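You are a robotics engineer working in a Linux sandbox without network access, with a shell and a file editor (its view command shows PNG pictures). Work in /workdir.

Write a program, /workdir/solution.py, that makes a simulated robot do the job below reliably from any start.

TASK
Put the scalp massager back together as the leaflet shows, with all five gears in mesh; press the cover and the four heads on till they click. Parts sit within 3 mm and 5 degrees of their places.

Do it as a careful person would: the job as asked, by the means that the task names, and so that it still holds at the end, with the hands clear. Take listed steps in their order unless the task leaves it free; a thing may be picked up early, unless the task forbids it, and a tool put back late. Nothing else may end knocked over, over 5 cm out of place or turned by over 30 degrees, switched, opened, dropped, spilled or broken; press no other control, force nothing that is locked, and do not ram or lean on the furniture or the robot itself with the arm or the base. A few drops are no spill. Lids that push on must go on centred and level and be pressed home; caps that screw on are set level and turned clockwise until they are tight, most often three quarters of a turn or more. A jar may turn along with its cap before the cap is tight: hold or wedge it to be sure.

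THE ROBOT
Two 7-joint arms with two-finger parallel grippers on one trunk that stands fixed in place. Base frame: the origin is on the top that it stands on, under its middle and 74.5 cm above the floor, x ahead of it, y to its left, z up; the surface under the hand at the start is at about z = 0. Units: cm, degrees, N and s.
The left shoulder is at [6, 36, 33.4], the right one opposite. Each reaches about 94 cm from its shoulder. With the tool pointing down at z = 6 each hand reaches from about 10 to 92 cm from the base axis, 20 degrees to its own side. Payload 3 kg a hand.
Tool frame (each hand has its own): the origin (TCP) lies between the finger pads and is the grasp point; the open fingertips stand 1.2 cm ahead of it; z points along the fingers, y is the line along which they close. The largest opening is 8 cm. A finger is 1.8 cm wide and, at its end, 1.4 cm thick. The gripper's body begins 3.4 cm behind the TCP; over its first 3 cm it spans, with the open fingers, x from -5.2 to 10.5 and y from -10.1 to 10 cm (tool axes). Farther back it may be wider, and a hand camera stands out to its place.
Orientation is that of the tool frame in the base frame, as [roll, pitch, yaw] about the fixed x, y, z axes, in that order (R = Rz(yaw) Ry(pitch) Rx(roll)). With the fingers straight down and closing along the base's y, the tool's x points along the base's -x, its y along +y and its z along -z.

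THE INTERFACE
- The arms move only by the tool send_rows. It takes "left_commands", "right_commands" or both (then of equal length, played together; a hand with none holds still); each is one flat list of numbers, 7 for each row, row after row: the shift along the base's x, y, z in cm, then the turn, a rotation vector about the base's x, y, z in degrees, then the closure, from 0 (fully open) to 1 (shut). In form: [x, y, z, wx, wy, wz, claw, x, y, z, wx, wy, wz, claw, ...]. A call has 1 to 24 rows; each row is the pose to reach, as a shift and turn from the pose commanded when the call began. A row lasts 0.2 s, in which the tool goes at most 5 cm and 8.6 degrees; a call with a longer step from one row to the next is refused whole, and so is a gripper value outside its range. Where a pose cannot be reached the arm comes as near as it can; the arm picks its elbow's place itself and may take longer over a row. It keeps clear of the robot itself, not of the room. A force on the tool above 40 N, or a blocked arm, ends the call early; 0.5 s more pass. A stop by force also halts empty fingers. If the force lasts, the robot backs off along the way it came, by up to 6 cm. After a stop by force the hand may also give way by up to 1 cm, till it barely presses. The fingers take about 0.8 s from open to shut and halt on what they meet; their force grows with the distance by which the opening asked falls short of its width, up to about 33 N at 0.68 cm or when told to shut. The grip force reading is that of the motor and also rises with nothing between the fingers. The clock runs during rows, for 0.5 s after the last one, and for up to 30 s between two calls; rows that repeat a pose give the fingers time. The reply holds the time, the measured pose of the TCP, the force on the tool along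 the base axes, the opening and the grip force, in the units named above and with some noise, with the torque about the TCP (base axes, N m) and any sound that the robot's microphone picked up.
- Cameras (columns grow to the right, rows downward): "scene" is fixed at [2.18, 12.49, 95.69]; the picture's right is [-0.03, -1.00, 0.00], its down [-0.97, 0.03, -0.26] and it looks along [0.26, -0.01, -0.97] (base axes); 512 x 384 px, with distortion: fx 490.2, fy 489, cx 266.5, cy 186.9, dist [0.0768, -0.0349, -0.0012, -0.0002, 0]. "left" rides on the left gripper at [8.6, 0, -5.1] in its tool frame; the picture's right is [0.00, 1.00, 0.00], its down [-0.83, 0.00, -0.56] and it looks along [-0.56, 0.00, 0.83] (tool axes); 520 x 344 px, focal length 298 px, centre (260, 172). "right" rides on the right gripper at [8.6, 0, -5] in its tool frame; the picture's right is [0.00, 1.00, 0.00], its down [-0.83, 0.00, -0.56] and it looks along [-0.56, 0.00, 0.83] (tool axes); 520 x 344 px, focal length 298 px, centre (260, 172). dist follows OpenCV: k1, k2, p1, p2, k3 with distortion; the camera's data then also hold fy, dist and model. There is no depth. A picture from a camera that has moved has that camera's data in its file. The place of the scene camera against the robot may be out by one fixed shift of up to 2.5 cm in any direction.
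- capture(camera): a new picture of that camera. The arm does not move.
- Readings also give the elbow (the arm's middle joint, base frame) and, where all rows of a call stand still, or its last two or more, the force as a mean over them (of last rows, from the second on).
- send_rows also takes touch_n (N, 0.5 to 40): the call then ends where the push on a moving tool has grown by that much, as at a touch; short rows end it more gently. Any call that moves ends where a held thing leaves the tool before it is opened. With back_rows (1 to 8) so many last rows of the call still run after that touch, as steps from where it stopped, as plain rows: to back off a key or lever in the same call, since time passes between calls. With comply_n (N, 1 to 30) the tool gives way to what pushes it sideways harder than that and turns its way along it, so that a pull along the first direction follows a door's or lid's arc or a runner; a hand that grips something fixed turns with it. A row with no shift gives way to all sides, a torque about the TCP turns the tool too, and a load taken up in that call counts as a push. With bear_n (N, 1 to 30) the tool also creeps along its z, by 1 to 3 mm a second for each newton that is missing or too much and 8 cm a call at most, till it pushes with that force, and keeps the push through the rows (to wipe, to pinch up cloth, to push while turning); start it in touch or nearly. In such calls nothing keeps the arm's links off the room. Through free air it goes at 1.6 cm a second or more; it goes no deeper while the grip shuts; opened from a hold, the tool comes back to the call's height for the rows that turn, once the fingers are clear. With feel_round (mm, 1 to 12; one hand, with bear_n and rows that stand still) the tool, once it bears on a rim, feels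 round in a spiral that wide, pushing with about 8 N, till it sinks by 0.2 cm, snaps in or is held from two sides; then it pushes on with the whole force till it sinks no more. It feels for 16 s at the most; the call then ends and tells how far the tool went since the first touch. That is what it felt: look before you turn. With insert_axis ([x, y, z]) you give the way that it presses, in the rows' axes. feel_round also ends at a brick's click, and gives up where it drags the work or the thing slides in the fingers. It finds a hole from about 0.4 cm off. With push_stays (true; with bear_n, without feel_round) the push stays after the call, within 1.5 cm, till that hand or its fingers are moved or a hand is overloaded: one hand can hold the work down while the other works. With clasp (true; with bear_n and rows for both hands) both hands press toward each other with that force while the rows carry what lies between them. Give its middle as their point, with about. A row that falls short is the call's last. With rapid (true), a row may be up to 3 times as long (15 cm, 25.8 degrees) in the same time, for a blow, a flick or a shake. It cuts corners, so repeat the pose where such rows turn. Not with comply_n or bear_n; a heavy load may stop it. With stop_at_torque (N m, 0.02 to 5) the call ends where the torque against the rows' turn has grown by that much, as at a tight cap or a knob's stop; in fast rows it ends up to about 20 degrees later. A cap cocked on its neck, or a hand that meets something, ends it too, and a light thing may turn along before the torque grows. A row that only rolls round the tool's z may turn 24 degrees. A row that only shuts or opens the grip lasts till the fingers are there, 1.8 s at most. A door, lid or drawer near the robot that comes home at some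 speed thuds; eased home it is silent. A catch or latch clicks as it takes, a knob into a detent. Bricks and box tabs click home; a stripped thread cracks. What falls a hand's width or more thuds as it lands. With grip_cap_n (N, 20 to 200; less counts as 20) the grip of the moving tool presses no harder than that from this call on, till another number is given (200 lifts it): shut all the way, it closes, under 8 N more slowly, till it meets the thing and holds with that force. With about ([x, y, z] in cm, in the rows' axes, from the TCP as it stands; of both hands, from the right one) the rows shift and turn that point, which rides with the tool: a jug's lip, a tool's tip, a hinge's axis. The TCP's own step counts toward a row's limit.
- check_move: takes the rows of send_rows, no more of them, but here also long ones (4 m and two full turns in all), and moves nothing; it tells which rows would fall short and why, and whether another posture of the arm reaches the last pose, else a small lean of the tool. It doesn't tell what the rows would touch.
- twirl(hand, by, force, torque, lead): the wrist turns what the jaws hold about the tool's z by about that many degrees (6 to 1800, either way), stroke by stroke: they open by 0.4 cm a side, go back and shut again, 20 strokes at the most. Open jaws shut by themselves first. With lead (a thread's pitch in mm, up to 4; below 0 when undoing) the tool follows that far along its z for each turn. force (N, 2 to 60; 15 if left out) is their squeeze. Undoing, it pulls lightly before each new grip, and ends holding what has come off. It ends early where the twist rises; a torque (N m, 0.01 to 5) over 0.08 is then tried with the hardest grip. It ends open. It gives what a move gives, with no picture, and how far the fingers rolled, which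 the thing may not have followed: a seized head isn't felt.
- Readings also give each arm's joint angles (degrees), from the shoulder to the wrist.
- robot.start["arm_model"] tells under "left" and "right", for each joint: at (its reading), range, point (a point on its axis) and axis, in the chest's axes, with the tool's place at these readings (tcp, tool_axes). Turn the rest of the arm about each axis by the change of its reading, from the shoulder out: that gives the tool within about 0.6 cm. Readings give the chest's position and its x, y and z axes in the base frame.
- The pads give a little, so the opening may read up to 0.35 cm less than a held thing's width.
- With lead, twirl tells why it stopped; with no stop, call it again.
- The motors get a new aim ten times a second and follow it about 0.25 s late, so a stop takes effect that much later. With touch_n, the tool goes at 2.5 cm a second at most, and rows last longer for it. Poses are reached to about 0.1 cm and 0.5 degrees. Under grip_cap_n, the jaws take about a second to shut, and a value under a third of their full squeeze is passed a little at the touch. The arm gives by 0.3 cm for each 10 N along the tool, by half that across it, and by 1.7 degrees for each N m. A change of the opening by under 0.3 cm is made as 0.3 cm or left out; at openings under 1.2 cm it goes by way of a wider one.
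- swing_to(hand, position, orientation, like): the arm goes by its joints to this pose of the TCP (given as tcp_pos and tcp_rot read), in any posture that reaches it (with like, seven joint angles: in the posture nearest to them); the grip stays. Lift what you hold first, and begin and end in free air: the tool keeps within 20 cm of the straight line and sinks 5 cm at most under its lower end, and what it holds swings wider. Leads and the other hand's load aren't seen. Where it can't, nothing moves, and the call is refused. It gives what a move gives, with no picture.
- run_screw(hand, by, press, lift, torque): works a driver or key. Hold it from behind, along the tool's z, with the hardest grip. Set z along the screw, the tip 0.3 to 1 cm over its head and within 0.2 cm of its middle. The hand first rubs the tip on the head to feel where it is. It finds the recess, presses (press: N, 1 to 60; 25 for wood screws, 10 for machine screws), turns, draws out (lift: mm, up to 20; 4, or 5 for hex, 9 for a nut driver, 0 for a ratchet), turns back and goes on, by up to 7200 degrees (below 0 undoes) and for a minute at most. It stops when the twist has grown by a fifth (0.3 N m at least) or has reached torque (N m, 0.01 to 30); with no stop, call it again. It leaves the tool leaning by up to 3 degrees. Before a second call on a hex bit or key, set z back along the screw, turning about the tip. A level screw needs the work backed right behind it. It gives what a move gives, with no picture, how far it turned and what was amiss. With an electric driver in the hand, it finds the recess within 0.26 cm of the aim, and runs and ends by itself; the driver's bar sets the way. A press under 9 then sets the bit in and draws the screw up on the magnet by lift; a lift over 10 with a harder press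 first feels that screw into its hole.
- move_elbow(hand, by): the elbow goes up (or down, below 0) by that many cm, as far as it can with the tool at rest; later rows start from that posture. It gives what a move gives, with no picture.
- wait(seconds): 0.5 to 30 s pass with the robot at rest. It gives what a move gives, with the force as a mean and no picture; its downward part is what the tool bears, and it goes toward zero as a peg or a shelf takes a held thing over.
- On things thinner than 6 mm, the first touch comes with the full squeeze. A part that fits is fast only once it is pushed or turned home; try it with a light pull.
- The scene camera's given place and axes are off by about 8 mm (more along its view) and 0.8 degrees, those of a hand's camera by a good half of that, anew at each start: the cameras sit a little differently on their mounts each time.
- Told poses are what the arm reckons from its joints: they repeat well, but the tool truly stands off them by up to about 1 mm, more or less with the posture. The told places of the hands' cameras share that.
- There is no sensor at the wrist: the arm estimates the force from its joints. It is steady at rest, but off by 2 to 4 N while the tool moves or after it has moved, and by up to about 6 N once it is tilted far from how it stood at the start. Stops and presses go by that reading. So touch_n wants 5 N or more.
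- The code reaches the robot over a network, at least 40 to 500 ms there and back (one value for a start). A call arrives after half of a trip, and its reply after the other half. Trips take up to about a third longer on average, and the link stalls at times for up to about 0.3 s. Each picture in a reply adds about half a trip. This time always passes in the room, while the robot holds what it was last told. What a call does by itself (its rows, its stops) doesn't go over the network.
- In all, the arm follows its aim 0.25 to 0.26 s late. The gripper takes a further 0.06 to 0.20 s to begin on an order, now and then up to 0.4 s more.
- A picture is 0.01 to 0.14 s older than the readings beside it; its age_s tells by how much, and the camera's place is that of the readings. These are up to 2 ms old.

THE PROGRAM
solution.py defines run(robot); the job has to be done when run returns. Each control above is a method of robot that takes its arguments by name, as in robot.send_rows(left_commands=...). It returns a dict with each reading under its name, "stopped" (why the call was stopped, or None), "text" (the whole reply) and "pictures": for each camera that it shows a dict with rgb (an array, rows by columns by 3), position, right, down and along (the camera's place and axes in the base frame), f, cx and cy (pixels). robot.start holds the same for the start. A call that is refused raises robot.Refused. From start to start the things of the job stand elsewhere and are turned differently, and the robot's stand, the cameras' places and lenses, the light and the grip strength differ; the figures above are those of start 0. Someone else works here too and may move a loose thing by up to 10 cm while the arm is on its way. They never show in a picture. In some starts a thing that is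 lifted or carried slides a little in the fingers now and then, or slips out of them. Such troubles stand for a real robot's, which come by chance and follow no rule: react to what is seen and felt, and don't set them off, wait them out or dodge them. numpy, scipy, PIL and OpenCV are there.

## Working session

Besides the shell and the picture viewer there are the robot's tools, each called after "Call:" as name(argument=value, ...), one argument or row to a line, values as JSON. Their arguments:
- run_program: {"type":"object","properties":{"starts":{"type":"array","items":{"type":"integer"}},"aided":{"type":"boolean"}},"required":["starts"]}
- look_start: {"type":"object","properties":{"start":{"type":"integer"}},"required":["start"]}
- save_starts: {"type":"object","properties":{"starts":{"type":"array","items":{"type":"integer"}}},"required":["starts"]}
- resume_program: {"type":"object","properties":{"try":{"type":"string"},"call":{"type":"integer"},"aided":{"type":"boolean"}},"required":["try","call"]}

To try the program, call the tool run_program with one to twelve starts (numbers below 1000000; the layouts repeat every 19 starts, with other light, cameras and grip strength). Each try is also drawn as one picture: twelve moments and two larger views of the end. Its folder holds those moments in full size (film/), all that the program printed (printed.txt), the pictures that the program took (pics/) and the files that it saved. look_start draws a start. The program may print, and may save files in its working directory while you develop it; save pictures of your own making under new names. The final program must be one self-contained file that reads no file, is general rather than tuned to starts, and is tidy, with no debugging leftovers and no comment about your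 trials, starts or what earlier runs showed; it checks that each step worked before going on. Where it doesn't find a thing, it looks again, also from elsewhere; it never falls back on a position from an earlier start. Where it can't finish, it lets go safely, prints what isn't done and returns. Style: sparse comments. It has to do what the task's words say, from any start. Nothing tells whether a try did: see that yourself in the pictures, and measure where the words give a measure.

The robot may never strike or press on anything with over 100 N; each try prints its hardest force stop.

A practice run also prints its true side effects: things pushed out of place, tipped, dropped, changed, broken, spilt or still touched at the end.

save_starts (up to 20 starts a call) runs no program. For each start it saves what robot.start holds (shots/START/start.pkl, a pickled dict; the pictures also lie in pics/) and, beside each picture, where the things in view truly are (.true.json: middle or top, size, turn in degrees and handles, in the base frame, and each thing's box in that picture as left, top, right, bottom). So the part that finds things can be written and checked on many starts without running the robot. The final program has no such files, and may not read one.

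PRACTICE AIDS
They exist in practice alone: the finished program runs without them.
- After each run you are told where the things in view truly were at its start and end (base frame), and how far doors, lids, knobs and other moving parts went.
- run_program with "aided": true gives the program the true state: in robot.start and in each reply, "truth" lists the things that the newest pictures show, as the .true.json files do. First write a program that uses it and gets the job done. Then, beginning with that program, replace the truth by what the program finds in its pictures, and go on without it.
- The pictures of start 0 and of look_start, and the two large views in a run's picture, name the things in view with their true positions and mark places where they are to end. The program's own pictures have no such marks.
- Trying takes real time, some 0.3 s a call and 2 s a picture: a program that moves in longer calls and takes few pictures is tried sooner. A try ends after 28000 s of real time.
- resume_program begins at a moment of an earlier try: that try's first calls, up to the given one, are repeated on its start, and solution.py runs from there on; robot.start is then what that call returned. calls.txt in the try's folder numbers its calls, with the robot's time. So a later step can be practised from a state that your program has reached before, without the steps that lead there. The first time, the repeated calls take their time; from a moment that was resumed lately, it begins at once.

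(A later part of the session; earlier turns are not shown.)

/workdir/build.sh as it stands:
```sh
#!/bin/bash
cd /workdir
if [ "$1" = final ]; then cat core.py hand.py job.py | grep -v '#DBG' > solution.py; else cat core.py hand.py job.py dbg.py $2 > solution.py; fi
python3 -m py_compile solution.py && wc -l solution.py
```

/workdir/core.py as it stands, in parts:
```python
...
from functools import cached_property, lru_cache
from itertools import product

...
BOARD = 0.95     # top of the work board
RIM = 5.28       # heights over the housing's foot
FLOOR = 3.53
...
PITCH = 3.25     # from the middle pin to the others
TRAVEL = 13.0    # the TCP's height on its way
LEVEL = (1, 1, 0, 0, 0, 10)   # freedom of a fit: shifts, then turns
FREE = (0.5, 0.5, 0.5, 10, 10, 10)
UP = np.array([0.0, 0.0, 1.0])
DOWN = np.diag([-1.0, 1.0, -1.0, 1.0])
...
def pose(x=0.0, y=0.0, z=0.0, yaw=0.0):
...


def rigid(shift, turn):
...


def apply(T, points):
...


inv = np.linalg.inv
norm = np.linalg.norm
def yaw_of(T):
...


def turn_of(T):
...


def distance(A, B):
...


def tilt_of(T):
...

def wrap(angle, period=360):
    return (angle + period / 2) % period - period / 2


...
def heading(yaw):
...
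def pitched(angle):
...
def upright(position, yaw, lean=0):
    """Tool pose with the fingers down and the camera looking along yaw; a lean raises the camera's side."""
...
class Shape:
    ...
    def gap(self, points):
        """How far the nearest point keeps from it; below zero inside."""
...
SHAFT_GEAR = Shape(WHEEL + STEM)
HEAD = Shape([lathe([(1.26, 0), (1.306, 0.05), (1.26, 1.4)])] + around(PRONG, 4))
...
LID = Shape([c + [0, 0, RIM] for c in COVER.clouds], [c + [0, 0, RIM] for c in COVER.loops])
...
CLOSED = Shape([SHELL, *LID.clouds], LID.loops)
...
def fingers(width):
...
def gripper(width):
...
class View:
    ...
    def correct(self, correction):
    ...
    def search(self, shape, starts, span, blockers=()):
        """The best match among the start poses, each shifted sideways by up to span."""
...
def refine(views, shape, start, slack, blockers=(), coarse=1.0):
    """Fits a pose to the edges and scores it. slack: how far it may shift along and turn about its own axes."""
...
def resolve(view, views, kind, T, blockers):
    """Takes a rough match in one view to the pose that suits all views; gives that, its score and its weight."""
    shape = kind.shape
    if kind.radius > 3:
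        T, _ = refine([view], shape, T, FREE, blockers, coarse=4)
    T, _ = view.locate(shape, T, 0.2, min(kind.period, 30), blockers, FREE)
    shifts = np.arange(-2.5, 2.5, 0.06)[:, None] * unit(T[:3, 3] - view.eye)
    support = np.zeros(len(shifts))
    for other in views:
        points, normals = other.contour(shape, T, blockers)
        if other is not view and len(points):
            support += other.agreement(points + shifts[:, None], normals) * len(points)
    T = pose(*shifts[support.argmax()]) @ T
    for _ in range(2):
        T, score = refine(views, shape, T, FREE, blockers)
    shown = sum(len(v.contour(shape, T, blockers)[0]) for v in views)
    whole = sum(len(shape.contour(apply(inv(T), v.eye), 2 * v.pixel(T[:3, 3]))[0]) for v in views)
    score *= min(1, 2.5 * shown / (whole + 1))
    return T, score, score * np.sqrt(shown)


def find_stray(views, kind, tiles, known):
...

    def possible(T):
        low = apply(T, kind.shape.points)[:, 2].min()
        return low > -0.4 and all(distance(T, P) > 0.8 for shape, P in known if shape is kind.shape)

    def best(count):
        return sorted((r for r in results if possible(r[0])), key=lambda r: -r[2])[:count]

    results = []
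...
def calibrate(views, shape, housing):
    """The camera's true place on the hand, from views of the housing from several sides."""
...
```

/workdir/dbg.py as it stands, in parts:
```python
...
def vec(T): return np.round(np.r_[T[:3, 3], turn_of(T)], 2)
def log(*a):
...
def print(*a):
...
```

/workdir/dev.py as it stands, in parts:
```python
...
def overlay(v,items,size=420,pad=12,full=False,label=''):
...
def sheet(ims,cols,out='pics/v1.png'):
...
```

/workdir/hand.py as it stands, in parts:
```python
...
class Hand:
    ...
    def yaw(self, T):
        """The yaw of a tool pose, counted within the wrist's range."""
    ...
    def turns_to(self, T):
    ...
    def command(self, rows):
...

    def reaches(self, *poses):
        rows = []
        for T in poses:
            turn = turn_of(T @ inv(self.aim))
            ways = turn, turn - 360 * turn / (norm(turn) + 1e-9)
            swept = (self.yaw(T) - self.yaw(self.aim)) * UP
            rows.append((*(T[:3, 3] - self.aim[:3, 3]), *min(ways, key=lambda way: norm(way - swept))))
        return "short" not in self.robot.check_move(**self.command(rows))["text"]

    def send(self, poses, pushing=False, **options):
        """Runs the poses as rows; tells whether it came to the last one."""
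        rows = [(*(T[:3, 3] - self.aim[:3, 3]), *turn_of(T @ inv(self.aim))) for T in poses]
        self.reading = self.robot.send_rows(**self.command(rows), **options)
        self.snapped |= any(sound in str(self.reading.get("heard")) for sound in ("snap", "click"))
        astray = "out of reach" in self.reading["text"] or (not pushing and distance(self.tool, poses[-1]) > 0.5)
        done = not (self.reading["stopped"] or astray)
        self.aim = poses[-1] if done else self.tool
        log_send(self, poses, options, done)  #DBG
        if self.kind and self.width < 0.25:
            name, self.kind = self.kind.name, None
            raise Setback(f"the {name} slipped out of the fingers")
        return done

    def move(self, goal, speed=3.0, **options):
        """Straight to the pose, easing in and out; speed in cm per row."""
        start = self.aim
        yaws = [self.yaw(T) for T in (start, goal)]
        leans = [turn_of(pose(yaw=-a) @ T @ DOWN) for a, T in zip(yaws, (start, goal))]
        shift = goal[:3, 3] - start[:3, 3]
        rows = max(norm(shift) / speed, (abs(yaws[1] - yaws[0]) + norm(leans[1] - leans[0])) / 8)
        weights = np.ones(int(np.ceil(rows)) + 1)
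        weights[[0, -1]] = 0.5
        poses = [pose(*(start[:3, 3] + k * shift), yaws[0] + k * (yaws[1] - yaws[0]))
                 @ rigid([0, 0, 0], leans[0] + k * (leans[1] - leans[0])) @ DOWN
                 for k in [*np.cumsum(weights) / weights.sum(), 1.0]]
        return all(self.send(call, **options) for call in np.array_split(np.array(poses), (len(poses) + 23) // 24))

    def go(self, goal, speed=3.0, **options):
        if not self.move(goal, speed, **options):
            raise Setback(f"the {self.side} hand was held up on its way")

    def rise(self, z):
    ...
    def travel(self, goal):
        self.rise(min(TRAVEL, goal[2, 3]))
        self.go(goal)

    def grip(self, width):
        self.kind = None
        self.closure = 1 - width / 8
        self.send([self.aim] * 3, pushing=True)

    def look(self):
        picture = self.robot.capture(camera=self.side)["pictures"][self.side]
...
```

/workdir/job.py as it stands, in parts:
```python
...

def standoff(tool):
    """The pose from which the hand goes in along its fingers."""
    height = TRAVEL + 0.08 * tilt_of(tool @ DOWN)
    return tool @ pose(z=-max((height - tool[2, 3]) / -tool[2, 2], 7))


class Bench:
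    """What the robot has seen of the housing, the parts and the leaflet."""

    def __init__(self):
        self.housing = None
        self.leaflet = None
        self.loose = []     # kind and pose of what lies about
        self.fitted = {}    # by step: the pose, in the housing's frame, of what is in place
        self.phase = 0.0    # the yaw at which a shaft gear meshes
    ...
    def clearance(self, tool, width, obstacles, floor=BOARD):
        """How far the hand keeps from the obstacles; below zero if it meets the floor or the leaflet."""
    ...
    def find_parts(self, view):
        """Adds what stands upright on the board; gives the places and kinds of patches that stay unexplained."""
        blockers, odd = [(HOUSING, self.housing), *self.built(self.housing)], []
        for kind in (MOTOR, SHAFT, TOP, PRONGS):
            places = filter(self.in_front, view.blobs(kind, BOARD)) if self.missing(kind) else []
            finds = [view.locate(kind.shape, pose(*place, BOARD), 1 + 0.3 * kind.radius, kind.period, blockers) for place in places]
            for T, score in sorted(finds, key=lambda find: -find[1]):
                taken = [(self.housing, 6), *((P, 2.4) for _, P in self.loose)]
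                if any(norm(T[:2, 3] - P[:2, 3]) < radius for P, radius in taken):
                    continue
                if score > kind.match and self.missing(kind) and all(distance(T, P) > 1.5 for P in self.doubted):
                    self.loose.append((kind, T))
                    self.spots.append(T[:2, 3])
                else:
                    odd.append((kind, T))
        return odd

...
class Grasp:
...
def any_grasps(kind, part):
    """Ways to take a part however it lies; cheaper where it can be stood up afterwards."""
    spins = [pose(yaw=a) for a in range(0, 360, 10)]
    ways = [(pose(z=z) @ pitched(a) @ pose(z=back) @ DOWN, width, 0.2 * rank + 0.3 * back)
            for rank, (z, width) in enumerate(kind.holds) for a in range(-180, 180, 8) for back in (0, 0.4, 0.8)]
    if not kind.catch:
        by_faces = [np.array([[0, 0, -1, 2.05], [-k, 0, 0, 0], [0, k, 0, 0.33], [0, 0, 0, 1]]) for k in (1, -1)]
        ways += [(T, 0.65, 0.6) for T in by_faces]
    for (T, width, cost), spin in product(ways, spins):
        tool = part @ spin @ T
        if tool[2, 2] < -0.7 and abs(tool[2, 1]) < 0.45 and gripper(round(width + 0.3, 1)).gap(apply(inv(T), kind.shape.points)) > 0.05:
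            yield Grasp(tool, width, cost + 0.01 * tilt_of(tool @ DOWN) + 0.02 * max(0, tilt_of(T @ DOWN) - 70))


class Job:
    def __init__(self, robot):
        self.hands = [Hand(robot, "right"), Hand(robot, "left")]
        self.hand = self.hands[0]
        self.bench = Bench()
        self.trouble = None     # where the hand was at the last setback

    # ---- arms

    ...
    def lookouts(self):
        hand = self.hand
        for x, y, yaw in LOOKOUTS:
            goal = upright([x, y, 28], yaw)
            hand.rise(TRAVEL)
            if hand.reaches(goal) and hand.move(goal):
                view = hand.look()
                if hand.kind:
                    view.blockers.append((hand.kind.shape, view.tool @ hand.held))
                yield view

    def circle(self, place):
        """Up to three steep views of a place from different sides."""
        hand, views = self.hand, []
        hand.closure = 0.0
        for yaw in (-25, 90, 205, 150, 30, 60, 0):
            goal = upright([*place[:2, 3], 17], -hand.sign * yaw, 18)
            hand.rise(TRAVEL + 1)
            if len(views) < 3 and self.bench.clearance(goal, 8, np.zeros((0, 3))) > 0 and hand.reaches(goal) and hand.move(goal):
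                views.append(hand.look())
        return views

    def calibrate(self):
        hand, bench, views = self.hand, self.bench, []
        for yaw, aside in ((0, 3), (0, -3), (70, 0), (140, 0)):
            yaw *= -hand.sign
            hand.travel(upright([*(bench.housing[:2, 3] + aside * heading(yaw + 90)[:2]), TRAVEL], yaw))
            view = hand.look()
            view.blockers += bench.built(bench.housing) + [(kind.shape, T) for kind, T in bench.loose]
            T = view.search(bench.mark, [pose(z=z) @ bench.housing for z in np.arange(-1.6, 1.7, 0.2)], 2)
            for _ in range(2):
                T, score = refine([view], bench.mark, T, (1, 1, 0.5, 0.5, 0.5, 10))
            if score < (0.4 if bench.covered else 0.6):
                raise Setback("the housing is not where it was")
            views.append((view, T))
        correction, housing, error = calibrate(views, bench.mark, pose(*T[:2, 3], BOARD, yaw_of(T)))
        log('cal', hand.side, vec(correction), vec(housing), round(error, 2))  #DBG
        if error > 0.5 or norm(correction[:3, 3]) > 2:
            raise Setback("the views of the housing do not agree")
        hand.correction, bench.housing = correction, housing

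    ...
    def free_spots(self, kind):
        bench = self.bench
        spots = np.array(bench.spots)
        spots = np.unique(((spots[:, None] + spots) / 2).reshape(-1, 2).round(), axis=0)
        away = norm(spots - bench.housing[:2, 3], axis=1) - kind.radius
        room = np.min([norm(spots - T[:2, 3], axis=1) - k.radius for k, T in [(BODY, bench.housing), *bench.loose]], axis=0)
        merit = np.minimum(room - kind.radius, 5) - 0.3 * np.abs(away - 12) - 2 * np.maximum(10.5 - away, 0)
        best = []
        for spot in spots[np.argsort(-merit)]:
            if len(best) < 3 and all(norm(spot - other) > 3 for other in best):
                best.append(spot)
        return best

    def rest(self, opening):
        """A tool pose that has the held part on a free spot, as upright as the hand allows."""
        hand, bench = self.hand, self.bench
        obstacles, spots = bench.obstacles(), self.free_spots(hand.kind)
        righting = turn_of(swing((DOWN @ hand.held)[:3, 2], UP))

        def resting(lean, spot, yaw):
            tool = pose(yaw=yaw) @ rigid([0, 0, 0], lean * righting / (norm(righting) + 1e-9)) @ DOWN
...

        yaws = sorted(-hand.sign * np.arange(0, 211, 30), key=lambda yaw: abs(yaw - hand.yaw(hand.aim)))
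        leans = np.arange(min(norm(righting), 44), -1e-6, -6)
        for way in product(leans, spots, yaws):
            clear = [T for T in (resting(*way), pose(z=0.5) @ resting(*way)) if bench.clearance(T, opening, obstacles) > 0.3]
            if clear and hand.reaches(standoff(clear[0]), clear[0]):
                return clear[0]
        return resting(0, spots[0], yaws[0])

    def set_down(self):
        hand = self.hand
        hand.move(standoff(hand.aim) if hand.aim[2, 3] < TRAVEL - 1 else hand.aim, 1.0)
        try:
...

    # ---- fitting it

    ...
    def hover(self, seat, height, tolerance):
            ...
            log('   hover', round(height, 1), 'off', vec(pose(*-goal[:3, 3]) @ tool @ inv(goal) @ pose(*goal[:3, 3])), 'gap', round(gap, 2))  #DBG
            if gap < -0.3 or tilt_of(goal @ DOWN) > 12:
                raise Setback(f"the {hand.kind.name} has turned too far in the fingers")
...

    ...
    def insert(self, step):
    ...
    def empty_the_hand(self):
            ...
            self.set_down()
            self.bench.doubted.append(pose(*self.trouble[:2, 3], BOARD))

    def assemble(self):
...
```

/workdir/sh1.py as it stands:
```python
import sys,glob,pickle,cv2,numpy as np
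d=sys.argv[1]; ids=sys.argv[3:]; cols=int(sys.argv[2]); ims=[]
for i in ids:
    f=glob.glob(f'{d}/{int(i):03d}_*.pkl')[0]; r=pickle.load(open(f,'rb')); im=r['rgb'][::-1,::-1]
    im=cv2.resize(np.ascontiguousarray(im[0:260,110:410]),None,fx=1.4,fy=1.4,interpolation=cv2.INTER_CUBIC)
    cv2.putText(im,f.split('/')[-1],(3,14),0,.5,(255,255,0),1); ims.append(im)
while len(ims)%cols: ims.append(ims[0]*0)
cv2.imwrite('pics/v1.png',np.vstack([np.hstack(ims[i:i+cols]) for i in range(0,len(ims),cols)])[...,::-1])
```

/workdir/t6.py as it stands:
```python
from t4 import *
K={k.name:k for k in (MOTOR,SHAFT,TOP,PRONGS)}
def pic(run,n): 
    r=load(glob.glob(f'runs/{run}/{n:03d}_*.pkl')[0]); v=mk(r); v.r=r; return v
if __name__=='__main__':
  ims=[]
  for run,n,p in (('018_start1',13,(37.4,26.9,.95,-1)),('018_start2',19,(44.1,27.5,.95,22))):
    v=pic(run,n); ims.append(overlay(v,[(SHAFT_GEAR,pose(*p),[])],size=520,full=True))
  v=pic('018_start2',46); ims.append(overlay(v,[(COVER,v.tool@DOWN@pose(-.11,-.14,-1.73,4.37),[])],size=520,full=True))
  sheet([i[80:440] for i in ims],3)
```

```bash
cd /workdir && grep -A400 'views of the housing do not' runs/023_start4/log.txt | grep -v 'circle t\|lookouts t\|^survey\|housing \[\|fetch t\|hover \|hover t\|  held\|calibrate t' | cut -c1-230 | sed 's/  */ /g' | head -70; python3 sh1.py runs/023_start4 3 73 74 87 88 100 114
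```

```text
!!! Trying again: the views of the housing do not agree.
 stray head [(array([ 33.34, 18.11, 7.62, 6.98, -36.94, 48.36]), 36, 0.24)] [(0.24, 5), (0.26, 5), (0.31, 5)]
 stray head [(array([ 35.96, 29.05, 2.08, 119.58, -10.31, -119.18]), 90, 0.62)] [(0.62, 12), (0.61, 12), (0.61, 12)]
 grasp right 10 1 gap 0.45 cost 0.05 w 2.62 yaw 182 lean 18 rel 108
head right [ 35.96 29.05 2.08 119.58 -10.31 -119.18] False
 found [ 35.89 28.98 2.11 118.94 -10.97 -119.18] 0.64 moved [-0.01 0.07 0.07 0. -0.32 0.61]
 found [ 35.43 28.57 2.15 107.67 -28.51 -107.37] 0.0 moved [ 0.06 0.38 0.48 -0.5 -0.13 19.53]
!!! Trying again: the head is not where it was.
 stray head [(array([ 28.7 , 30.13, 1.99, 118.98, -10.54, -121.08]), 89, 0.63)] [(0.63, 12), (0.63, 12), (0.63, 12)]
 grasp right 18 4 gap 0.22 cost 0.02 w 2.62 yaw 2 lean 5 rel 84
head right [ 28.7 30.13 1.99 118.98 -10.54 -121.08] False
 found [ 28.86 30.14 2.03 120.12 -9.59 -120.43] 0.71 moved [-0.04 0. -0.16 -0.17 0.88 -0.64]
 found [ 28.79 30.12 2.17 121.16 -9.12 -119.62] 0.64 moved [-0.13 0.04 0.08 -0.04 0.89 -0.31]
 [149 set_down t=1009.4]
 set down [ 36.24 28. 2.08 83.55 -6.42 -150.43] tilt 58 lean 26
 stray head [(array([ 35.63, 28.04, 2.06, 120.94, -13.15, -123.39]), 89, 0.64)] [(0.64, 13), (0.64, 13), (0.64, 13)]
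 grasp right 15 1 gap 2.11 cost -1.94 w 2.62 yaw 111 lean 0 rel 0
head right [ 33.03 -4.12 0.95 -0. -0. -23.56] True
 found [ 33.15 -4.36 0.95 0. -0. -22.37] 0.56 moved [ 0.2 -0.17 -0. 0. -0. 1.19]
 found [ 33.18 -4.4 0.95 0. -0. -22.43] 0.64 moved [ 0.05 -0.03 -0. 0. -0. -0.06]
 down 0.89
 down 0.61
 > right 1128.4 at [28.12 17.12 8.54] for [28.13 16.99 8.09] w 2.52 ['heard: snap']
 press [0.1 0.3 9.7] True [28.12 17.12 8.54]
 [164 insert t=1133.7]
 inspect [ 0.02 0.01 0.06 -0.33 -0.37 0.22] 0.71 head 1
 grasp right 15 1 gap 9.0 cost -1.96 w 2.62 yaw 72 lean 0 rel 0
head right [26.12 -5.03 0.95 -0. -0. 26.59] True
 found [26.15 -5.26 0.95 -0. -0. 27.13] 0.59 moved [-0.07 -0.22 -0. 0. -0. 0.54]
 found [26.16 -5.32 0.95 -0. -0. 27.42] 0.7 moved [-0.02 -0.06 -0. 0. 0. 0.29]
 down 1.02
 down 0.57
 > right 1169.2 at [28.58 12.59 8.59] for [28.56 12.48 8.24] w 2.52 ['heard: snap']
 press [-0.6 -1.1 6.5] True [28.58 12.59 8.59]
 [170 insert t=1174.4]
 inspect [-0.06 0. 0.06 -1.6 1.71 0.21] 0.7 head 2
!!! Trying again: neither hand can get at a head.
 stray head [(array([ 32.9 , 17.86, 8.17, -145.25, -98.41, 33.8 ]), 158, 0.47)] [(0.47, 5), (0.4, 4), (0.44, 4)]
 grasp right 17 1 gap 0.23 cost 1.41 w 2.62 yaw 208 lean 2 rel 156
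head right [ 32.9 17.86 8.17 -145.25 -98.41 33.8 ] False
 found [ 32.56 18.28 8.22 -152.04 -89.9 34.37] 0.13 moved [ 0.25 -0.49 -0.01 0.15 -0.11 7.03]
!!! Trying again: the head is not where it was.
 stray head [(array([ 32.84, 17.86, 8.77, 140.19, 93.87, 6.02]), 168, 0.58)] [(0.58, 7), (0.51, 5), (0.44, 5)]
 grasp right 79 1 gap 0.28 cost 1.32 w 2.62 yaw -4 lean 23 rel 148
head right [ 32.84 17.86 8.77 140.19 93.87 6.02] False
 found [ 32.45 17.88 8.7 139.88 94.38 5.82] 0.89 moved [-0.12 -0.38 0. 0.08 -0.06 -0.41]
 found [ 32.31 17.93 8.66 92.92 140.36 -0.25] 0.67 moved [ -0. -0.15 0. -0.13 0.47 -44.93]
 [186 set_down t=1296.1]
 set down [ 28.38 0.86 3.53 6.03 133.07 74.23] tilt 116 lean 32
 > right 1303.1 at [27.03 -1.12 9.98] for [28.16 0.2 5.57] w 2.46 ['heard: pop', 'stopped in row 8 (right hand): the force on the tool passed its limit at 44 N (the readings are from after the stop); the commande']
!!! Trying again: the right hand was held up on its way.
 find_housing False 0.4
 find_housing False 0.4
 [190 set_down t=1315.6]
 set down [ 33.11 14.67 3.53 117.49 -37.25 -51.14] tilt 116 lean 32
 > right 1326.7 at [34.19 15.67 8.05] for [33.63 15.14 5.57] w 2.44 ['stopped in row 10 (right hand): the force on the tool passed its limit at 44 N (the readings are from after the stop); the command']
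!!! Trying again: the right hand was held up on its way.
 [192 set_down t=1337.9]
 set down [ 31.11 14.67 3.53 117.49 -37.25 -51.14] tilt 116 lean 32
 > right 1349.1 at [32.02 15.42 6.43] for [31.63 15.14 5.57] w 0.0 ['stopped in row 9 (right hand): the held thing left the tool; the commanded pose is now the measured one']
!!! Trying again: the head slipped out of the fingers.
 grasp right 130 5 gap 1.61 cost -1.0 w 2.62 yaw 84 lean 36 rel 36
head right [ 28.44 10.56 0.95 0. 0. -25.88] False
 found [27.59 10.14 0.95 0. 0. 9.14] 0.26 moved [-0.58 -0.75 -0. 0. -0. 35.02]
!!! Trying again: the head is not where it was.
 grasp right 6 1 gap 1.69 cost -1.04 w 2.62 yaw 135 lean 0 rel 0
head right [ 28.94 15.55 0.95 0. 0. -15.33] True
 found [ 28.01 16.52 0.95 0. 0. -44.59] 0.15 moved [ -1.15 0.69 -0. -0. 0. -29.26]
!!! Trying again: the head is not where it was.
 grasp right 1 1 gap 0.62 cost -0.2 w 2.62 yaw -26 lean 0 rel 0
```

View /workdir/pics/v1.png

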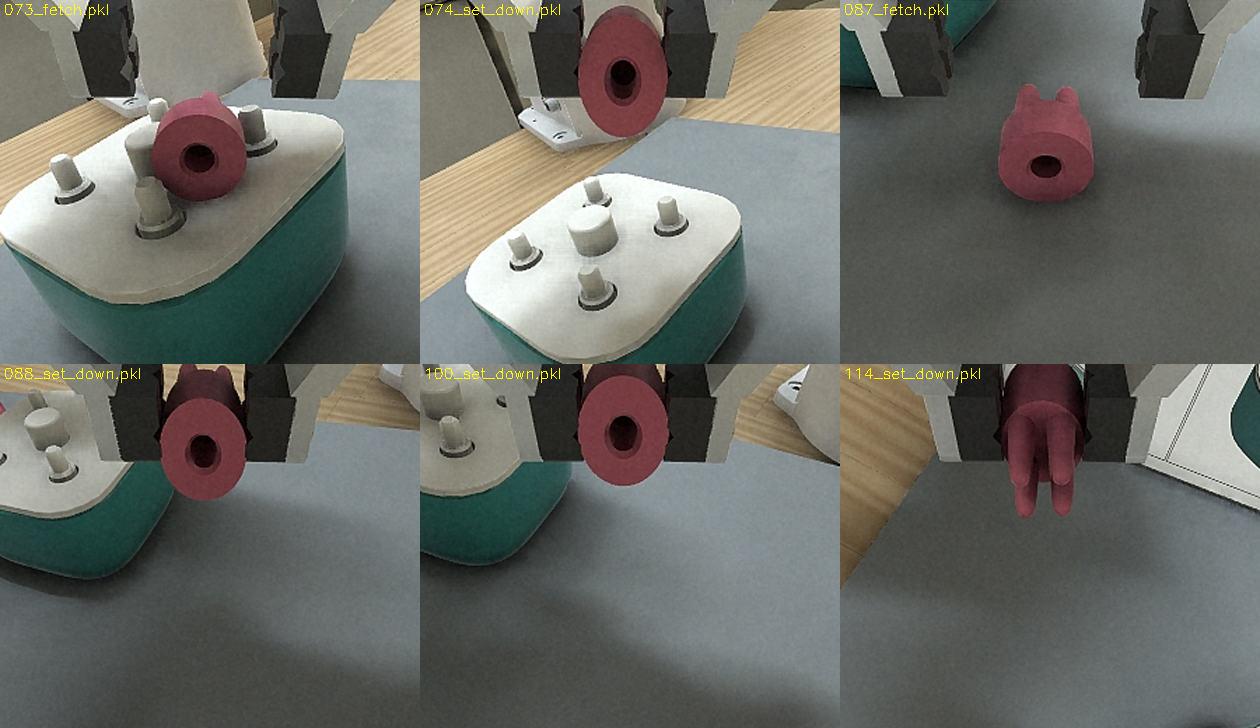

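```bash
cd /workdir && cat > t16.py <<'E'
from t6 import *
run='023_start4'
H=pose(30.68,15.16,.95,7.2)
built=[(SHAFT_GEAR,H@pose(*PITCH*heading(45+90*k)[:2],FLOOR,0)) for k in range(4)]+[(HEAD,H@pose(*PITCH*heading(45)[:2],RIM+.65,0))]
for mark in (LID,CLOSED):
  views=[];ims=[]
  for n in (123,124,125,126):
    v=pic(run,n); v.blockers+=built
    T=v.search(mark,[pose(z=z)@H for z in np.arange(-1.6,1.7,.2)],2)
    for _ in range(2): T,s=refine([v],mark,T,(1,1,.5,.5,.5,10))
    print(vec(T),round(s,2)); views.append((v,T))
  C,H2,e=calibrate(views,mark,pose(*T[:2,3],BOARD,yaw_of(T))); print(vec(C),vec(H2),e)
  if mark is LID:
    for v,T in views: v.correct(C)
    sheet([overlay(v,[(LID,H2,[])],size=560) for v,T in views],2)
E
export OMP_NUM_THREADS=1 OPENBLAS_NUM_THREADS=1; python3 t16.py; grep 'cal left' runs/02[0-3]_start4/log.txt runs/01[89]_start4/log.txt | cut -c1-170
```

```text
[30.854 15.264 -0.005  0.259  0.72   7.06 ] 0.88
[30.869 15.227  0.003  0.295  0.779  7.132] 0.82
[30.767 14.841 -0.03  -0.071 -0.009  6.881] 0.83
[30.355 14.858 -0.008  0.218  0.005  7.146] 0.89
[-0.137  0.149 -1.01  -0.352  0.175 -0.247] [30.58  15.144  0.95   0.     0.     7.371] 0.6011510510191505
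[30.779 15.274  0.014  0.43   1.293  7.1  ] 0.84
[30.825 15.232 -0.006  0.413  1.17   7.185] 0.81
[30.756 14.91  -0.032  0.438  0.104  6.912] 0.81
[30.502 14.939  0.092  0.931 -1.119  7.088] 0.84
[-0.106 -0.045 -0.964 -1.105  0.049 -0.263] [30.587 15.127  0.95   0.     0.     7.361] 0.6789850160400701
runs/023_start4/log.txt:cal left [-0.13  0.16 -1.01 -0.32  0.15 -0.23] [30.58 15.14  0.95  0.    0.    7.36] 0.62
runs/023_start4/log.txt:cal left [ 0.04  0.13 -1.48 -0.52 -0.51 -0.3 ] [28.81  0.76  0.95  0.    0.   25.82] 1.28
```

View /workdir/pics/v1.png

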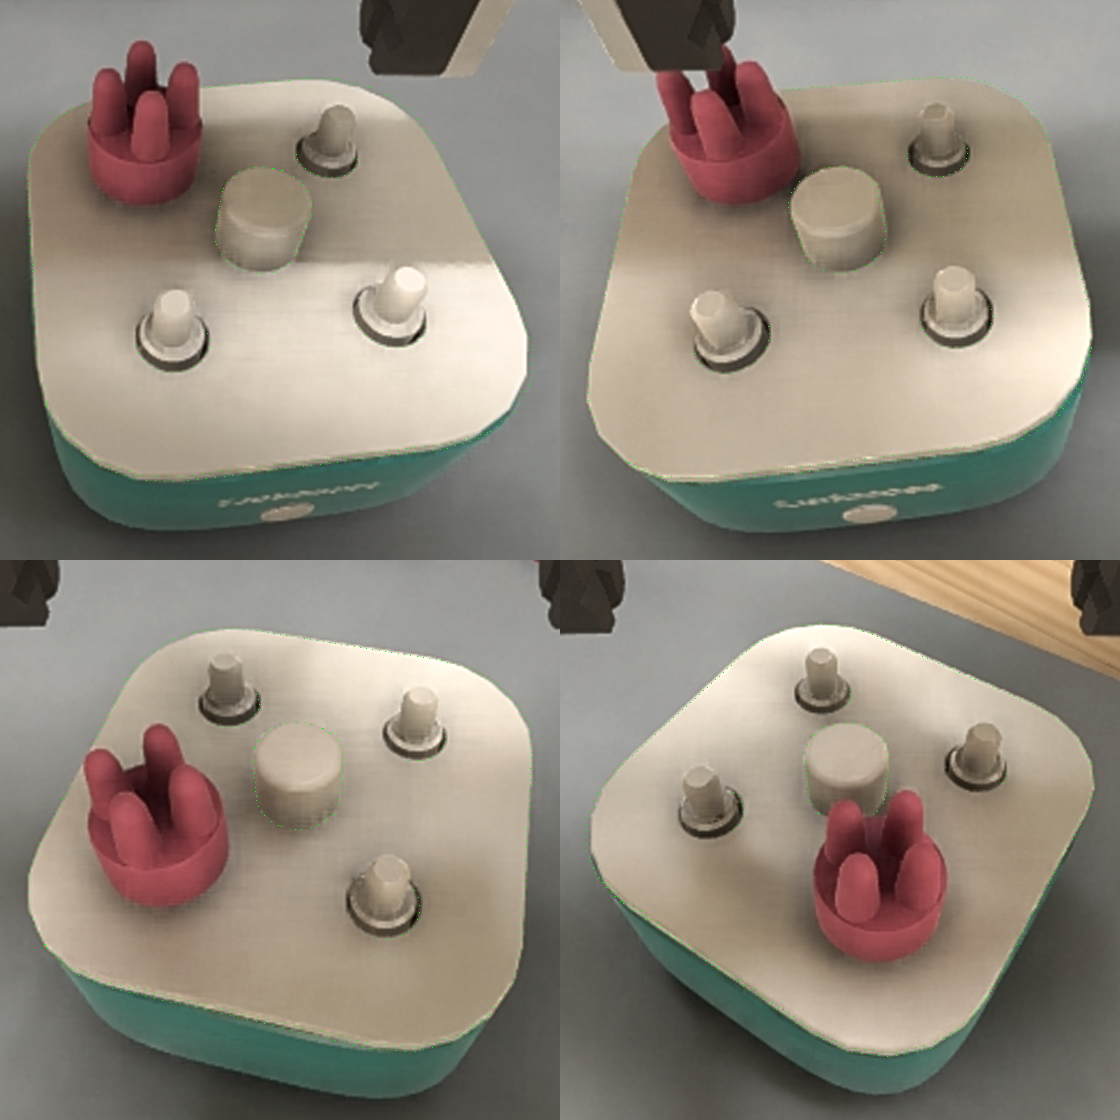

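```bash
cd /workdir && python3 - <<'E'
def rep(a,b):
    global s
    assert s.count(a)==1,(s.count(a),a)
    s=s.replace(a,b)
s=open('core.py').read()
rep('''def wrap(angle''','''def lean_of(tool):
    return tilt_of(tool @ DOWN)


def wrap(angle''')
rep('''    def possible(T):
        low = apply(T, kind.shape.points)[:, 2].min()
        return low > -0.4 and all(distance(T, P) > 0.8 for shape, P in known if shape is kind.shape)

    def best(count):
        return sorted((r for r in results if possible(r[0])), key=lambda r: -r[2])[:count]
''','''    def possible(T):
        points = apply(T, kind.shape.points)
        return points[:, 2].min() > -0.4 and all(shape.gap(apply(inv(P), points)) > -0.35 for shape, P in known)

    def best(count):
        return list(islice((r for r in sorted(results, key=lambda r: -r[2]) if possible(r[0])), count))
''')
rep("import product","import islice, product")
rep("2.5 * shown","2.2 * shown")
rep("TRAVEL = 13.0    # the TCP's height on its way\n","TRAVEL = 13.0    # the TCP's height on its way\nLEANS = (-22, 48)   # how far the hand can lean close to the board\n")
open('core.py','w').write(s)

s=open('hand.py').read()
a=s.index("    def reaches(self"); b=s.index("    def send(self")
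s=s[:a]+'''    def line(self, start, goal, shares):
        """Poses between two, turning the way that the wrist can."""
        yaws = [self.yaw(T) for T in (start, goal)]
        ends = [[*T[:3, 3], a, *turn_of(pose(yaw=-a) @ T @ DOWN)] for a, T in zip(yaws, (start, goal))]
        return [pose(*x[:4]) @ rigid([0, 0, 0], x[4:]) @ DOWN for x in np.stack([1 - shares, shares], 1) @ ends]

    def route(self, goal):
        """Poses to pass on the way to the goal: the hand travels upright."""
        start = self.aim
        return [upright(T[:3, 3], self.yaw(T)) for T in (start, goal) if lean_of(T) > 20] + [goal]

    def reaches(self, goal, *further):
        stops = [self.aim, *self.route(goal), *further]
        rows = []
        for T in (T for leg in zip(stops, stops[1:]) for T in self.line(*leg, np.arange(1, 5) / 4)):
            turn = turn_of(T @ inv(self.aim))
            ways = turn, turn - 360 * turn / (norm(turn) + 1e-9)
            swept = (self.yaw(T) - self.yaw(self.aim)) * UP
            rows.append((*(T[:3, 3] - self.aim[:3, 3]), *min(ways, key=lambda way: norm(way - swept))))
        return "short" not in self.robot.check_move(**self.command(rows))["text"]

'''+s[b:]
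a=s.index("        start = self.aim\n        yaws = [self.yaw(T) for T in (start, goal)]\n        leans"); b=s.index("    def go(self")
s=s[:a]+'''        fine = self.line(self.aim, goal, np.array([0, 0.01]))
        rows = 100 * max(distance(*fine) / speed, norm(turn_of(fine[1] @ inv(fine[0]))) / 7.5)
        weights = np.ones(int(np.ceil(rows)) + 1)
        weights[[0, -1]] = 0.5
        poses = self.line(self.aim, goal, np.append(np.cumsum(weights) / weights.sum(), 1))
        return all(self.send(call, **options) for call in np.array_split(np.array(poses), (len(poses) + 23) // 24))

'''+s[b:]
rep('''        self.rise(min(TRAVEL, goal[2, 3]))
        self.go(goal)
''','''        self.rise(min(TRAVEL, goal[2, 3]))
        for T in self.route(goal):
            self.go(T)

    def visit(self, goal):
        """Goes to the pose if it can, and tells whether it did."""
        self.rise(TRAVEL + 1)
        return self.reaches(goal) and all(self.move(T) for T in self.route(goal))
''')
open('hand.py','w').write(s)

s=open('job.py').read()
s=s.replace("tilt_of(tool @ DOWN)","lean_of(tool)").replace("tilt_of(goal @ DOWN)","lean_of(goal)")
rep('''def standoff(tool):
    """The pose from which the hand goes in along its fingers."""
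    height = TRAVEL + 0.08 * lean_of(tool)
    return tool @ pose(z=-max((height - tool[2, 3]) / -tool[2, 2], 7))
''','''def standoff(tool):
    """The pose from which the hand goes in along its fingers."""
    back = np.clip((TRAVEL - tool[2, 3]) / -tool[2, 2], 7, 11)
    return tool @ pose(z=-back)


def above(tool, height):
    return pose(z=max(0, height - tool[2, 3])) @ tool
''')
a=s.index('    spins = [pose(yaw=a)'); b=s.index('class Job:')
s=s[:a]+'''    spins = [pose(yaw=a) for a in range(0, 360, 10)]
    ways = [(pose(z=z) @ pitched(a) @ pose(z=back) @ DOWN, width, a, 0.2 * rank + 0.2 * back)
            for rank, (z, width) in enumerate(kind.holds) for a in range(-180, 180, 6) for back in (0, 0.4, 0.8)]
    if not kind.catch:
        ways += [(pose(2.05, 0, 0.33) @ pitched(90) @ pose(yaw=a) @ DOWN, 0.65, 180, 0) for a in (-90, 90)]
    for T, width, slant, cost in ways:
        if gripper(round(width + 0.3, 1)).gap(apply(inv(T), kind.shape.points)) > 0.05:
            tilt = abs(slant - np.clip(slant, *LEANS))
            for tool in part @ spins @ T:
                if lean_of(tool) < LEANS[1] and abs(tool[2, 1]) < 0.45:
                    yield Grasp(tool, width, cost + 0.005 * lean_of(tool) + np.clip(0.04 * (tilt - 25), 0, 1.3))


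'''+s[b:]
rep('''            goal = upright([x, y, 28], yaw)
            hand.rise(TRAVEL)
            if hand.reaches(goal) and hand.move(goal):
''','''            if hand.visit(upright([x, y, 28], yaw)):
''')
rep('''            hand.rise(TRAVEL + 1)
            if len(views) < 3 and self.bench.clearance(goal, 8, np.zeros((0, 3))) > 0 and hand.reaches(goal) and hand.move(goal):
''','''            if len(views) < 3 and self.bench.clearance(goal, 8, np.zeros((0, 3))) > 0 and hand.visit(goal):
''')
rep("error > 0.5 or","error > 0.9 or")
open('job.py','w').write(s)
E
grep -n "by_faces" job_v2.py | head -2; python3 - <<'E'
import numpy as np,sys
sys.path.insert(0,'/workdir')
from core import *
np.set_printoptions(suppress=True,precision=2)
for a in (-90,90): print(pose(2.05, 0, 0.33) @ pitched(90) @ pose(yaw=a) @ DOWN)
E
```

```text
[[-0.    0.   -1.    2.05]
 [ 1.    0.    0.    0.  ]
 [ 0.   -1.   -0.    0.33]
 [ 0.    0.    0.    1.  ]]
[[-0.   -0.   -1.    2.05]
 [-1.    0.    0.    0.  ]
 [ 0.    1.   -0.    0.33]
 [ 0.    0.    0.    1.  ]]
```

```bash
cd /workdir && python3 - <<'E'
def rep(a,b):
    global s
    assert s.count(a)==1,(s.count(a),a)
    s=s.replace(a,b)
s=open('hand.py').read()
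a=s.index("    def route(self"); b=s.index("    def reaches(self")
s=s[:a]+'''    def route(self, goal):
        """Poses to pass on the way to the goal: the hand travels high and upright."""
        height = TRAVEL + (self.kind.radius if self.kind else 0)
        high = [pose(z=max(0, height + 0.08 * lean_of(T) - T[2, 3])) @ T for T in (self.aim, goal)]
        stops = [high[0], *(upright(T[:3, 3], self.yaw(T)) for T in high if lean_of(T) > 20), high[1]]
        return [T for T in stops if not any(np.allclose(T, end, atol=0.3) for end in (self.aim, goal))] + [goal]

'''+s[b:]
rep("np.arange(1, 5) / 4","np.arange(1, 4) / 3")
rep("self.rise(min(TRAVEL, goal[2, 3]))","self.rise(TRAVEL)")
rep("self.rise(TRAVEL + 1)","self.rise(TRAVEL)")
open('hand.py','w').write(s)

s=open('job.py').read()
a=s.index('    back = np.clip((TRAVEL'); b=s.index('class Bench:')
s=s[:a]+'''    return tool @ pose(z=-np.clip((TRAVEL - tool[2, 3]) / -tool[2, 2], 7, 11))


'''+s[b:]
rep("0.3 * np.abs(away - 12)","0.3 * np.abs(away - 15)")
rep("len(best) < 3 and","len(best) < 4 and")
rep('''    def rest(self, opening):''','''    def can_retake(self, part, obstacles):
        """Whether a part that is let go like this stands up, or falls so that it can be stood up next time."""
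        hand, azimuth = self.hand, np.degrees(np.arctan2(part[1, 2], part[0, 2]))
        ways = [upright([*part[:2, 3], BOARD + 2], azimuth + turn, lean) for turn, lean in ((0, 42), (180, -15))]
        return tilt_of(part) < 45 or any(hand.turns_to(T) and self.bench.clearance(T, 4, obstacles) > 0.6
                                         and hand.reaches(standoff(T), T) for T in ways)

    def rest(self, opening):''')
rep("min(norm(righting), 44)","min(norm(righting), LEANS[1])")
rep('''            if clear and hand.reaches(standoff(clear[0]), clear[0]):''','''            if clear and self.can_retake(clear[0] @ hand.held, obstacles) and hand.reaches(standoff(clear[0]), clear[0]):''')
a=s.index('        hand.move(standoff(hand.aim) if hand.aim'); b=s.index('    # ---- fitting it')
s=s[:a]+'''        if hand.aim[2, 3] < TRAVEL - 1:
            hand.move(standoff(hand.aim), 1.0)
        opening = max(hand.width + 1, 2 * min(hand.kind.radius, 1.8) + 1.2 if lean_of(hand.held) > 45 else 0)
        tool = self.rest(opening)
        part = tool @ hand.held
        log('   set down', vec(part), 'tilt', round(tilt_of(part)), 'lean', round(lean_of(tool)), 'yaw', round(hand.yaw(tool)), 'w', hand.width)  #DBG
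        hand.travel(standoff(tool))
        if hand.move(tool @ pose(z=-1.5), 0.5, touch_n=10):
            hand.move(tool, 0.3, touch_n=6)
        hand.grip(opening)
        hand.move(standoff(hand.aim), 1.0)
        self.trouble = part
        if tilt_of(part) > 45:
            self.bench.doubted.append(pose(*part[:2, 3], BOARD))

'''+s[b:]
rep('''            self.bench.doubted.append(pose(*self.trouble[:2, 3], BOARD))
''','')
rep("all(distance(T, P) > 1.5 for P in self.doubted)","all(distance(T, P) > 2.5 for P in self.doubted)")
open('job.py','w').write(s)
E
grep -n "doubted" job.py; ./build.sh dev x.py
```

```text
26:        self.doubted = []   # places that need a closer look than the first
111:                if score > kind.match and self.missing(kind) and all(distance(T, P) > 2.5 for P in self.doubted):
375:        bench.doubted.append(part)
396:        bench.doubted.pop()
459:            self.bench.doubted.append(pose(*part[:2, 3], BOARD))
1341 solution.py
```

```bash
cd /workdir && python3 - <<'E'
s=open('job.py').read()
s=s.replace("        bench.doubted.pop()\n","        bench.doubted = [T for T in bench.doubted if distance(T, part) > 4]\n")
open('job.py','w').write(s)
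E
cat > ev.py <<'E'
import sys,re,glob
# recovery events of a run, compact
for f in sorted(glob.glob(f'runs/{sys.argv[1]}*/log.txt')):
    L=[re.sub(' +',' ',l.strip()).replace('[ ','[').replace('array','') for l in open(f)]; print('==',f.split('/')[1]); pic=''; odd=False
    for i,t in enumerate(L):
        if t.startswith('['): pic=t.split()[0][1:]; continue
        m=re.match(r'(motor gear|shaft gear|cover|head) (right|left)',t)
        if t.startswith('!!!'): print(pic,t[4:].replace('Trying again: ','! '),'<-',L[i-1][:90] if 'INJ' not in t and 'assembled' not in t else ''); odd=True
        elif t.startswith('stray'): print(pic,' ',t.split(')] [')[0][:130])
        elif t.startswith('set down'): print(pic,' ',re.sub(r'\.\d+','',t))
        elif t.startswith('grasp') and (odd or L[i+1].endswith('False')): print(pic,' ',t,'|',re.sub(r'\.\d+','',L[i+1])[:60]); odd=odd and not L[i+1].endswith('True')
        elif t.startswith('>') and 'snap' not in t and 'left the tool' not in t: print(pic,' ',t[:170])
E
./build.sh dev x.py
```

```text
1341 solution.py
```

Call:
run_program(
  starts=[9,4,7,11],
)

```text
start 9: the program ran to its end; ended at 738 s after 426 calls; force stops 0; side effects: none; picture: runs/024_start9/film.png
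truly, at the start (base frame, cm): scalp massager middle [31.4, 15.2, 3.6], turned -84.0 degrees; motor gear middle [24.3, 26.0, 1.7], turned -77.0 degrees; shaft gear middle [32.2, 27.8, 2.7], turned -84.0 degrees; shaft gear middle [31.4, 35.3, 2.7], turned -73.0 degrees; shaft gear middle [39.6, 28.6, 2.7], turned -62.0 degrees; shaft gear middle [38.9, 36.0, 2.7], turned -51.0 degrees; gear cover middle [43.4, 0.3, 1.8], turned -80.0 degrees; massage head middle [25.7, 2.1, 2.3], turned -84.0 degrees; massage head middle [26.4, -4.9, 2.3], turned -64.0 degrees; massage head middle [32.6, 2.7, 2.3], turned -44.0 degrees; massage head middle [33.3, -4.2, 2.3], turned -24.0 degrees; leaflet middle [60.1, 18.0, 14.2], turned -84.0 degrees; work board middle [43.8, 16.4, 0.5], turned -84.0 degrees
truly, at the end (base frame, cm): scalp massager middle [31.5, 15.4, 3.6], turned -83.0 degrees; gear cover middle [31.5, 15.4, 7.2], turned 7.0 degrees; massage head middle [28.9, 17.4, 8.4], turned 7.0 degrees; massage head middle [34.0, 13.4, 8.4], turned -83.0 degrees; massage head middle [33.5, 18.0, 8.4], turned -83.0 degrees; massage head middle [29.5, 12.9, 8.4], turned -83.0 degrees; work board middle [43.9, 16.4, 0.5], turned -84.0 degrees; leaflet middle [60.1, 18.0, 14.2], turned -84.0 degrees
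Trying again: the motor gear slipped out of the fingers.
Trying again: INJECTED cover 5 at 7.8.
Trying again: INJECTED head 8 at 0.0.
The massager is assembled.

start 4: the program ran to its end; ended at 741 s after 425 calls; force stops 1, the hardest at 40 N; side effects: none; picture: runs/024_start4/film.png
truly, at the start (base frame, cm): scalp massager middle [30.6, 15.0, 3.6], turned -83.0 degrees; motor gear middle [23.2, 25.6, 1.7], turned -76.0 degrees; shaft gear middle [31.0, 27.6, 2.7], turned -83.0 degrees; shaft gear middle [30.1, 35.1, 2.7], turned -72.0 degrees; shaft gear middle [38.5, 28.6, 2.7], turned -61.0 degrees; shaft gear middle [37.5, 36.0, 2.7], turned -50.0 degrees; gear cover middle [43.1, 0.4, 1.8], turned -79.0 degrees; massage head middle [25.3, 1.7, 2.3], turned -83.0 degrees; massage head middle [26.2, -5.3, 2.3], turned -63.0 degrees; massage head middle [32.2, 2.6, 2.3], turned -43.0 degrees; massage head middle [33.1, -4.4, 2.3], turned -23.0 degrees; leaflet middle [59.3, 18.6, 14.2], turned -83.0 degrees; work board middle [43.0, 16.6, 0.5], turned -83.0 degrees
truly, at the end (base frame, cm): scalp massager middle [30.6, 15.0, 3.6], turned -82.0 degrees; shaft gear middle [28.0, 16.9, 6.3], turned -20.0 degrees; shaft gear middle [33.2, 13.1, 6.3], turned -47.0 degrees; gear cover middle [30.6, 15.0, 7.2], turned -80.0 degrees; massage head middle [28.0, 16.9, 8.4], turned 9.0 degrees; massage head middle [33.2, 13.1, 8.4], turned 9.0 degrees; massage head middle [32.6, 17.6, 8.4], turned -80.0 degrees; massage head middle [28.7, 12.4, 8.4], turned 6.0 degrees; work board middle [43.0, 16.6, 0.5], turned -83.0 degrees; leaflet middle [59.3, 18.6, 14.2], turned -83.0 degrees
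Trying again: the shaft gear slipped out of the fingers.
Trying again: INJECTED cover 5 at 0.0.
Trying again: neither hand can get at a cover.
Trying again: neither hand can get at a cover.
Trying again: neither hand can get at a cover.
Trying again: INJECTED head 9 at 2.9.
The massager is assembled.

start 7: the program ran to its end; ended at 935 s after 526 calls; force stops 0; side effects: none; picture: runs/024_start7/film.png
truly, at the start (base frame, cm): scalp massager middle [32.6, 15.0, 3.6], turned -88.0 degrees; motor gear middle [26.1, 26.3, 1.7], turned -81.0 degrees; shaft gear middle [34.1, 27.6, 2.7], turned -88.0 degrees; shaft gear middle [33.8, 35.1, 2.7], turned -77.0 degrees; shaft gear middle [41.6, 27.9, 2.7], turned -66.0 degrees; shaft gear middle [41.3, 35.4, 2.7], turned -55.0 degrees; gear cover middle [43.8, -0.5, 1.8], turned -84.0 degrees; massage head middle [26.1, 2.2, 2.3], turned -88.0 degrees; massage head middle [26.4, -4.8, 2.3], turned -68.0 degrees; massage head middle [33.1, 2.5, 2.3], turned -48.0 degrees; massage head middle [33.4, -4.5, 2.3], turned -28.0 degrees; leaflet middle [61.5, 16.2, 14.2], turned -88.0 degrees; work board middle [45.1, 15.5, 0.5], turned -88.0 degrees
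truly, at the end (base frame, cm): scalp massager middle [32.7, 15.1, 3.6], turned -85.0 degrees; shaft gear middle [30.3, 17.2, 6.3], turned -27.0 degrees; shaft gear middle [35.2, 13.0, 6.3], turned -60.0 degrees; gear cover middle [32.7, 15.1, 7.2], turned 5.0 degrees; massage head middle [34.8, 17.6, 8.4], turned -82.0 degrees; massage head middle [35.2, 13.0, 8.4], turned -85.0 degrees; massage head middle [30.3, 17.2, 8.4], turned -174.0 degrees; massage head middle [30.6, 12.7, 8.4], turned 5.0 degrees; work board middle [45.1, 15.6, 0.5], turned -88.0 degrees; leaflet middle [61.5, 16.2, 14.2], turned -88.0 degrees
Trying again: INJECTED cover 5 at 5.3.
Trying again: INJECTED head 6 at 7.4.
Trying again: the head is not where it was.
Trying again: the head is not where it was.
Trying again: the head is not where it was.
Trying again: the head is not where it was.
Trying again: the head is not where it was.
The massager is assembled.

start 11: the program ran to its end; ended at 709 s after 382 calls; force stops 0; side effects: none; picture: runs/024_start11/film.png
truly, at the start (base frame, cm): scalp massager middle [32.3, 14.4, 3.6], turned -85.0 degrees; motor gear middle [25.4, 25.3, 1.7], turned -78.0 degrees; shaft gear middle [33.2, 27.0, 2.7], turned -85.0 degrees; shaft gear middle [32.6, 34.5, 2.7], turned -74.0 degrees; shaft gear middle [40.7, 27.7, 2.7], turned -63.0 degrees; shaft gear middle [40.1, 35.2, 2.7], turned -52.0 degrees; gear cover middle [44.2, -0.6, 1.8], turned -81.0 degrees; massage head middle [26.5, 1.3, 2.3], turned -85.0 degrees; massage head middle [27.1, -5.6, 2.3], turned -65.0 degrees; massage head middle [33.4, 2.0, 2.3], turned -45.0 degrees; massage head middle [34.1, -5.0, 2.3], turned -25.0 degrees; leaflet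 middle [61.1, 16.9, 14.2], turned -85.0 degrees; work board middle [44.8, 15.5, 0.5], turned -85.0 degrees
truly, at the end (base frame, cm): scalp massager middle [32.4, 14.6, 3.6], turned -86.0 degrees; gear cover middle [32.4, 14.6, 7.2], turned 4.0 degrees; massage head middle [30.0, 16.7, 8.4], turned 4.0 degrees; massage head middle [34.9, 12.5, 8.4], turned 2.0 degrees; massage head middle [34.6, 17.1, 8.4], turned -86.0 degrees; massage head middle [30.3, 12.2, 8.4], turned 4.0 degrees; work board middle [44.8, 15.5, 0.5], turned -85.0 degrees; leaflet middle [61.1, 16.9, 14.2], turned -85.0 degrees
Trying again: INJECTED cover 5 at 3.3.
Trying again: INJECTED head 9 at 7.3.
The massager is assembled.
```

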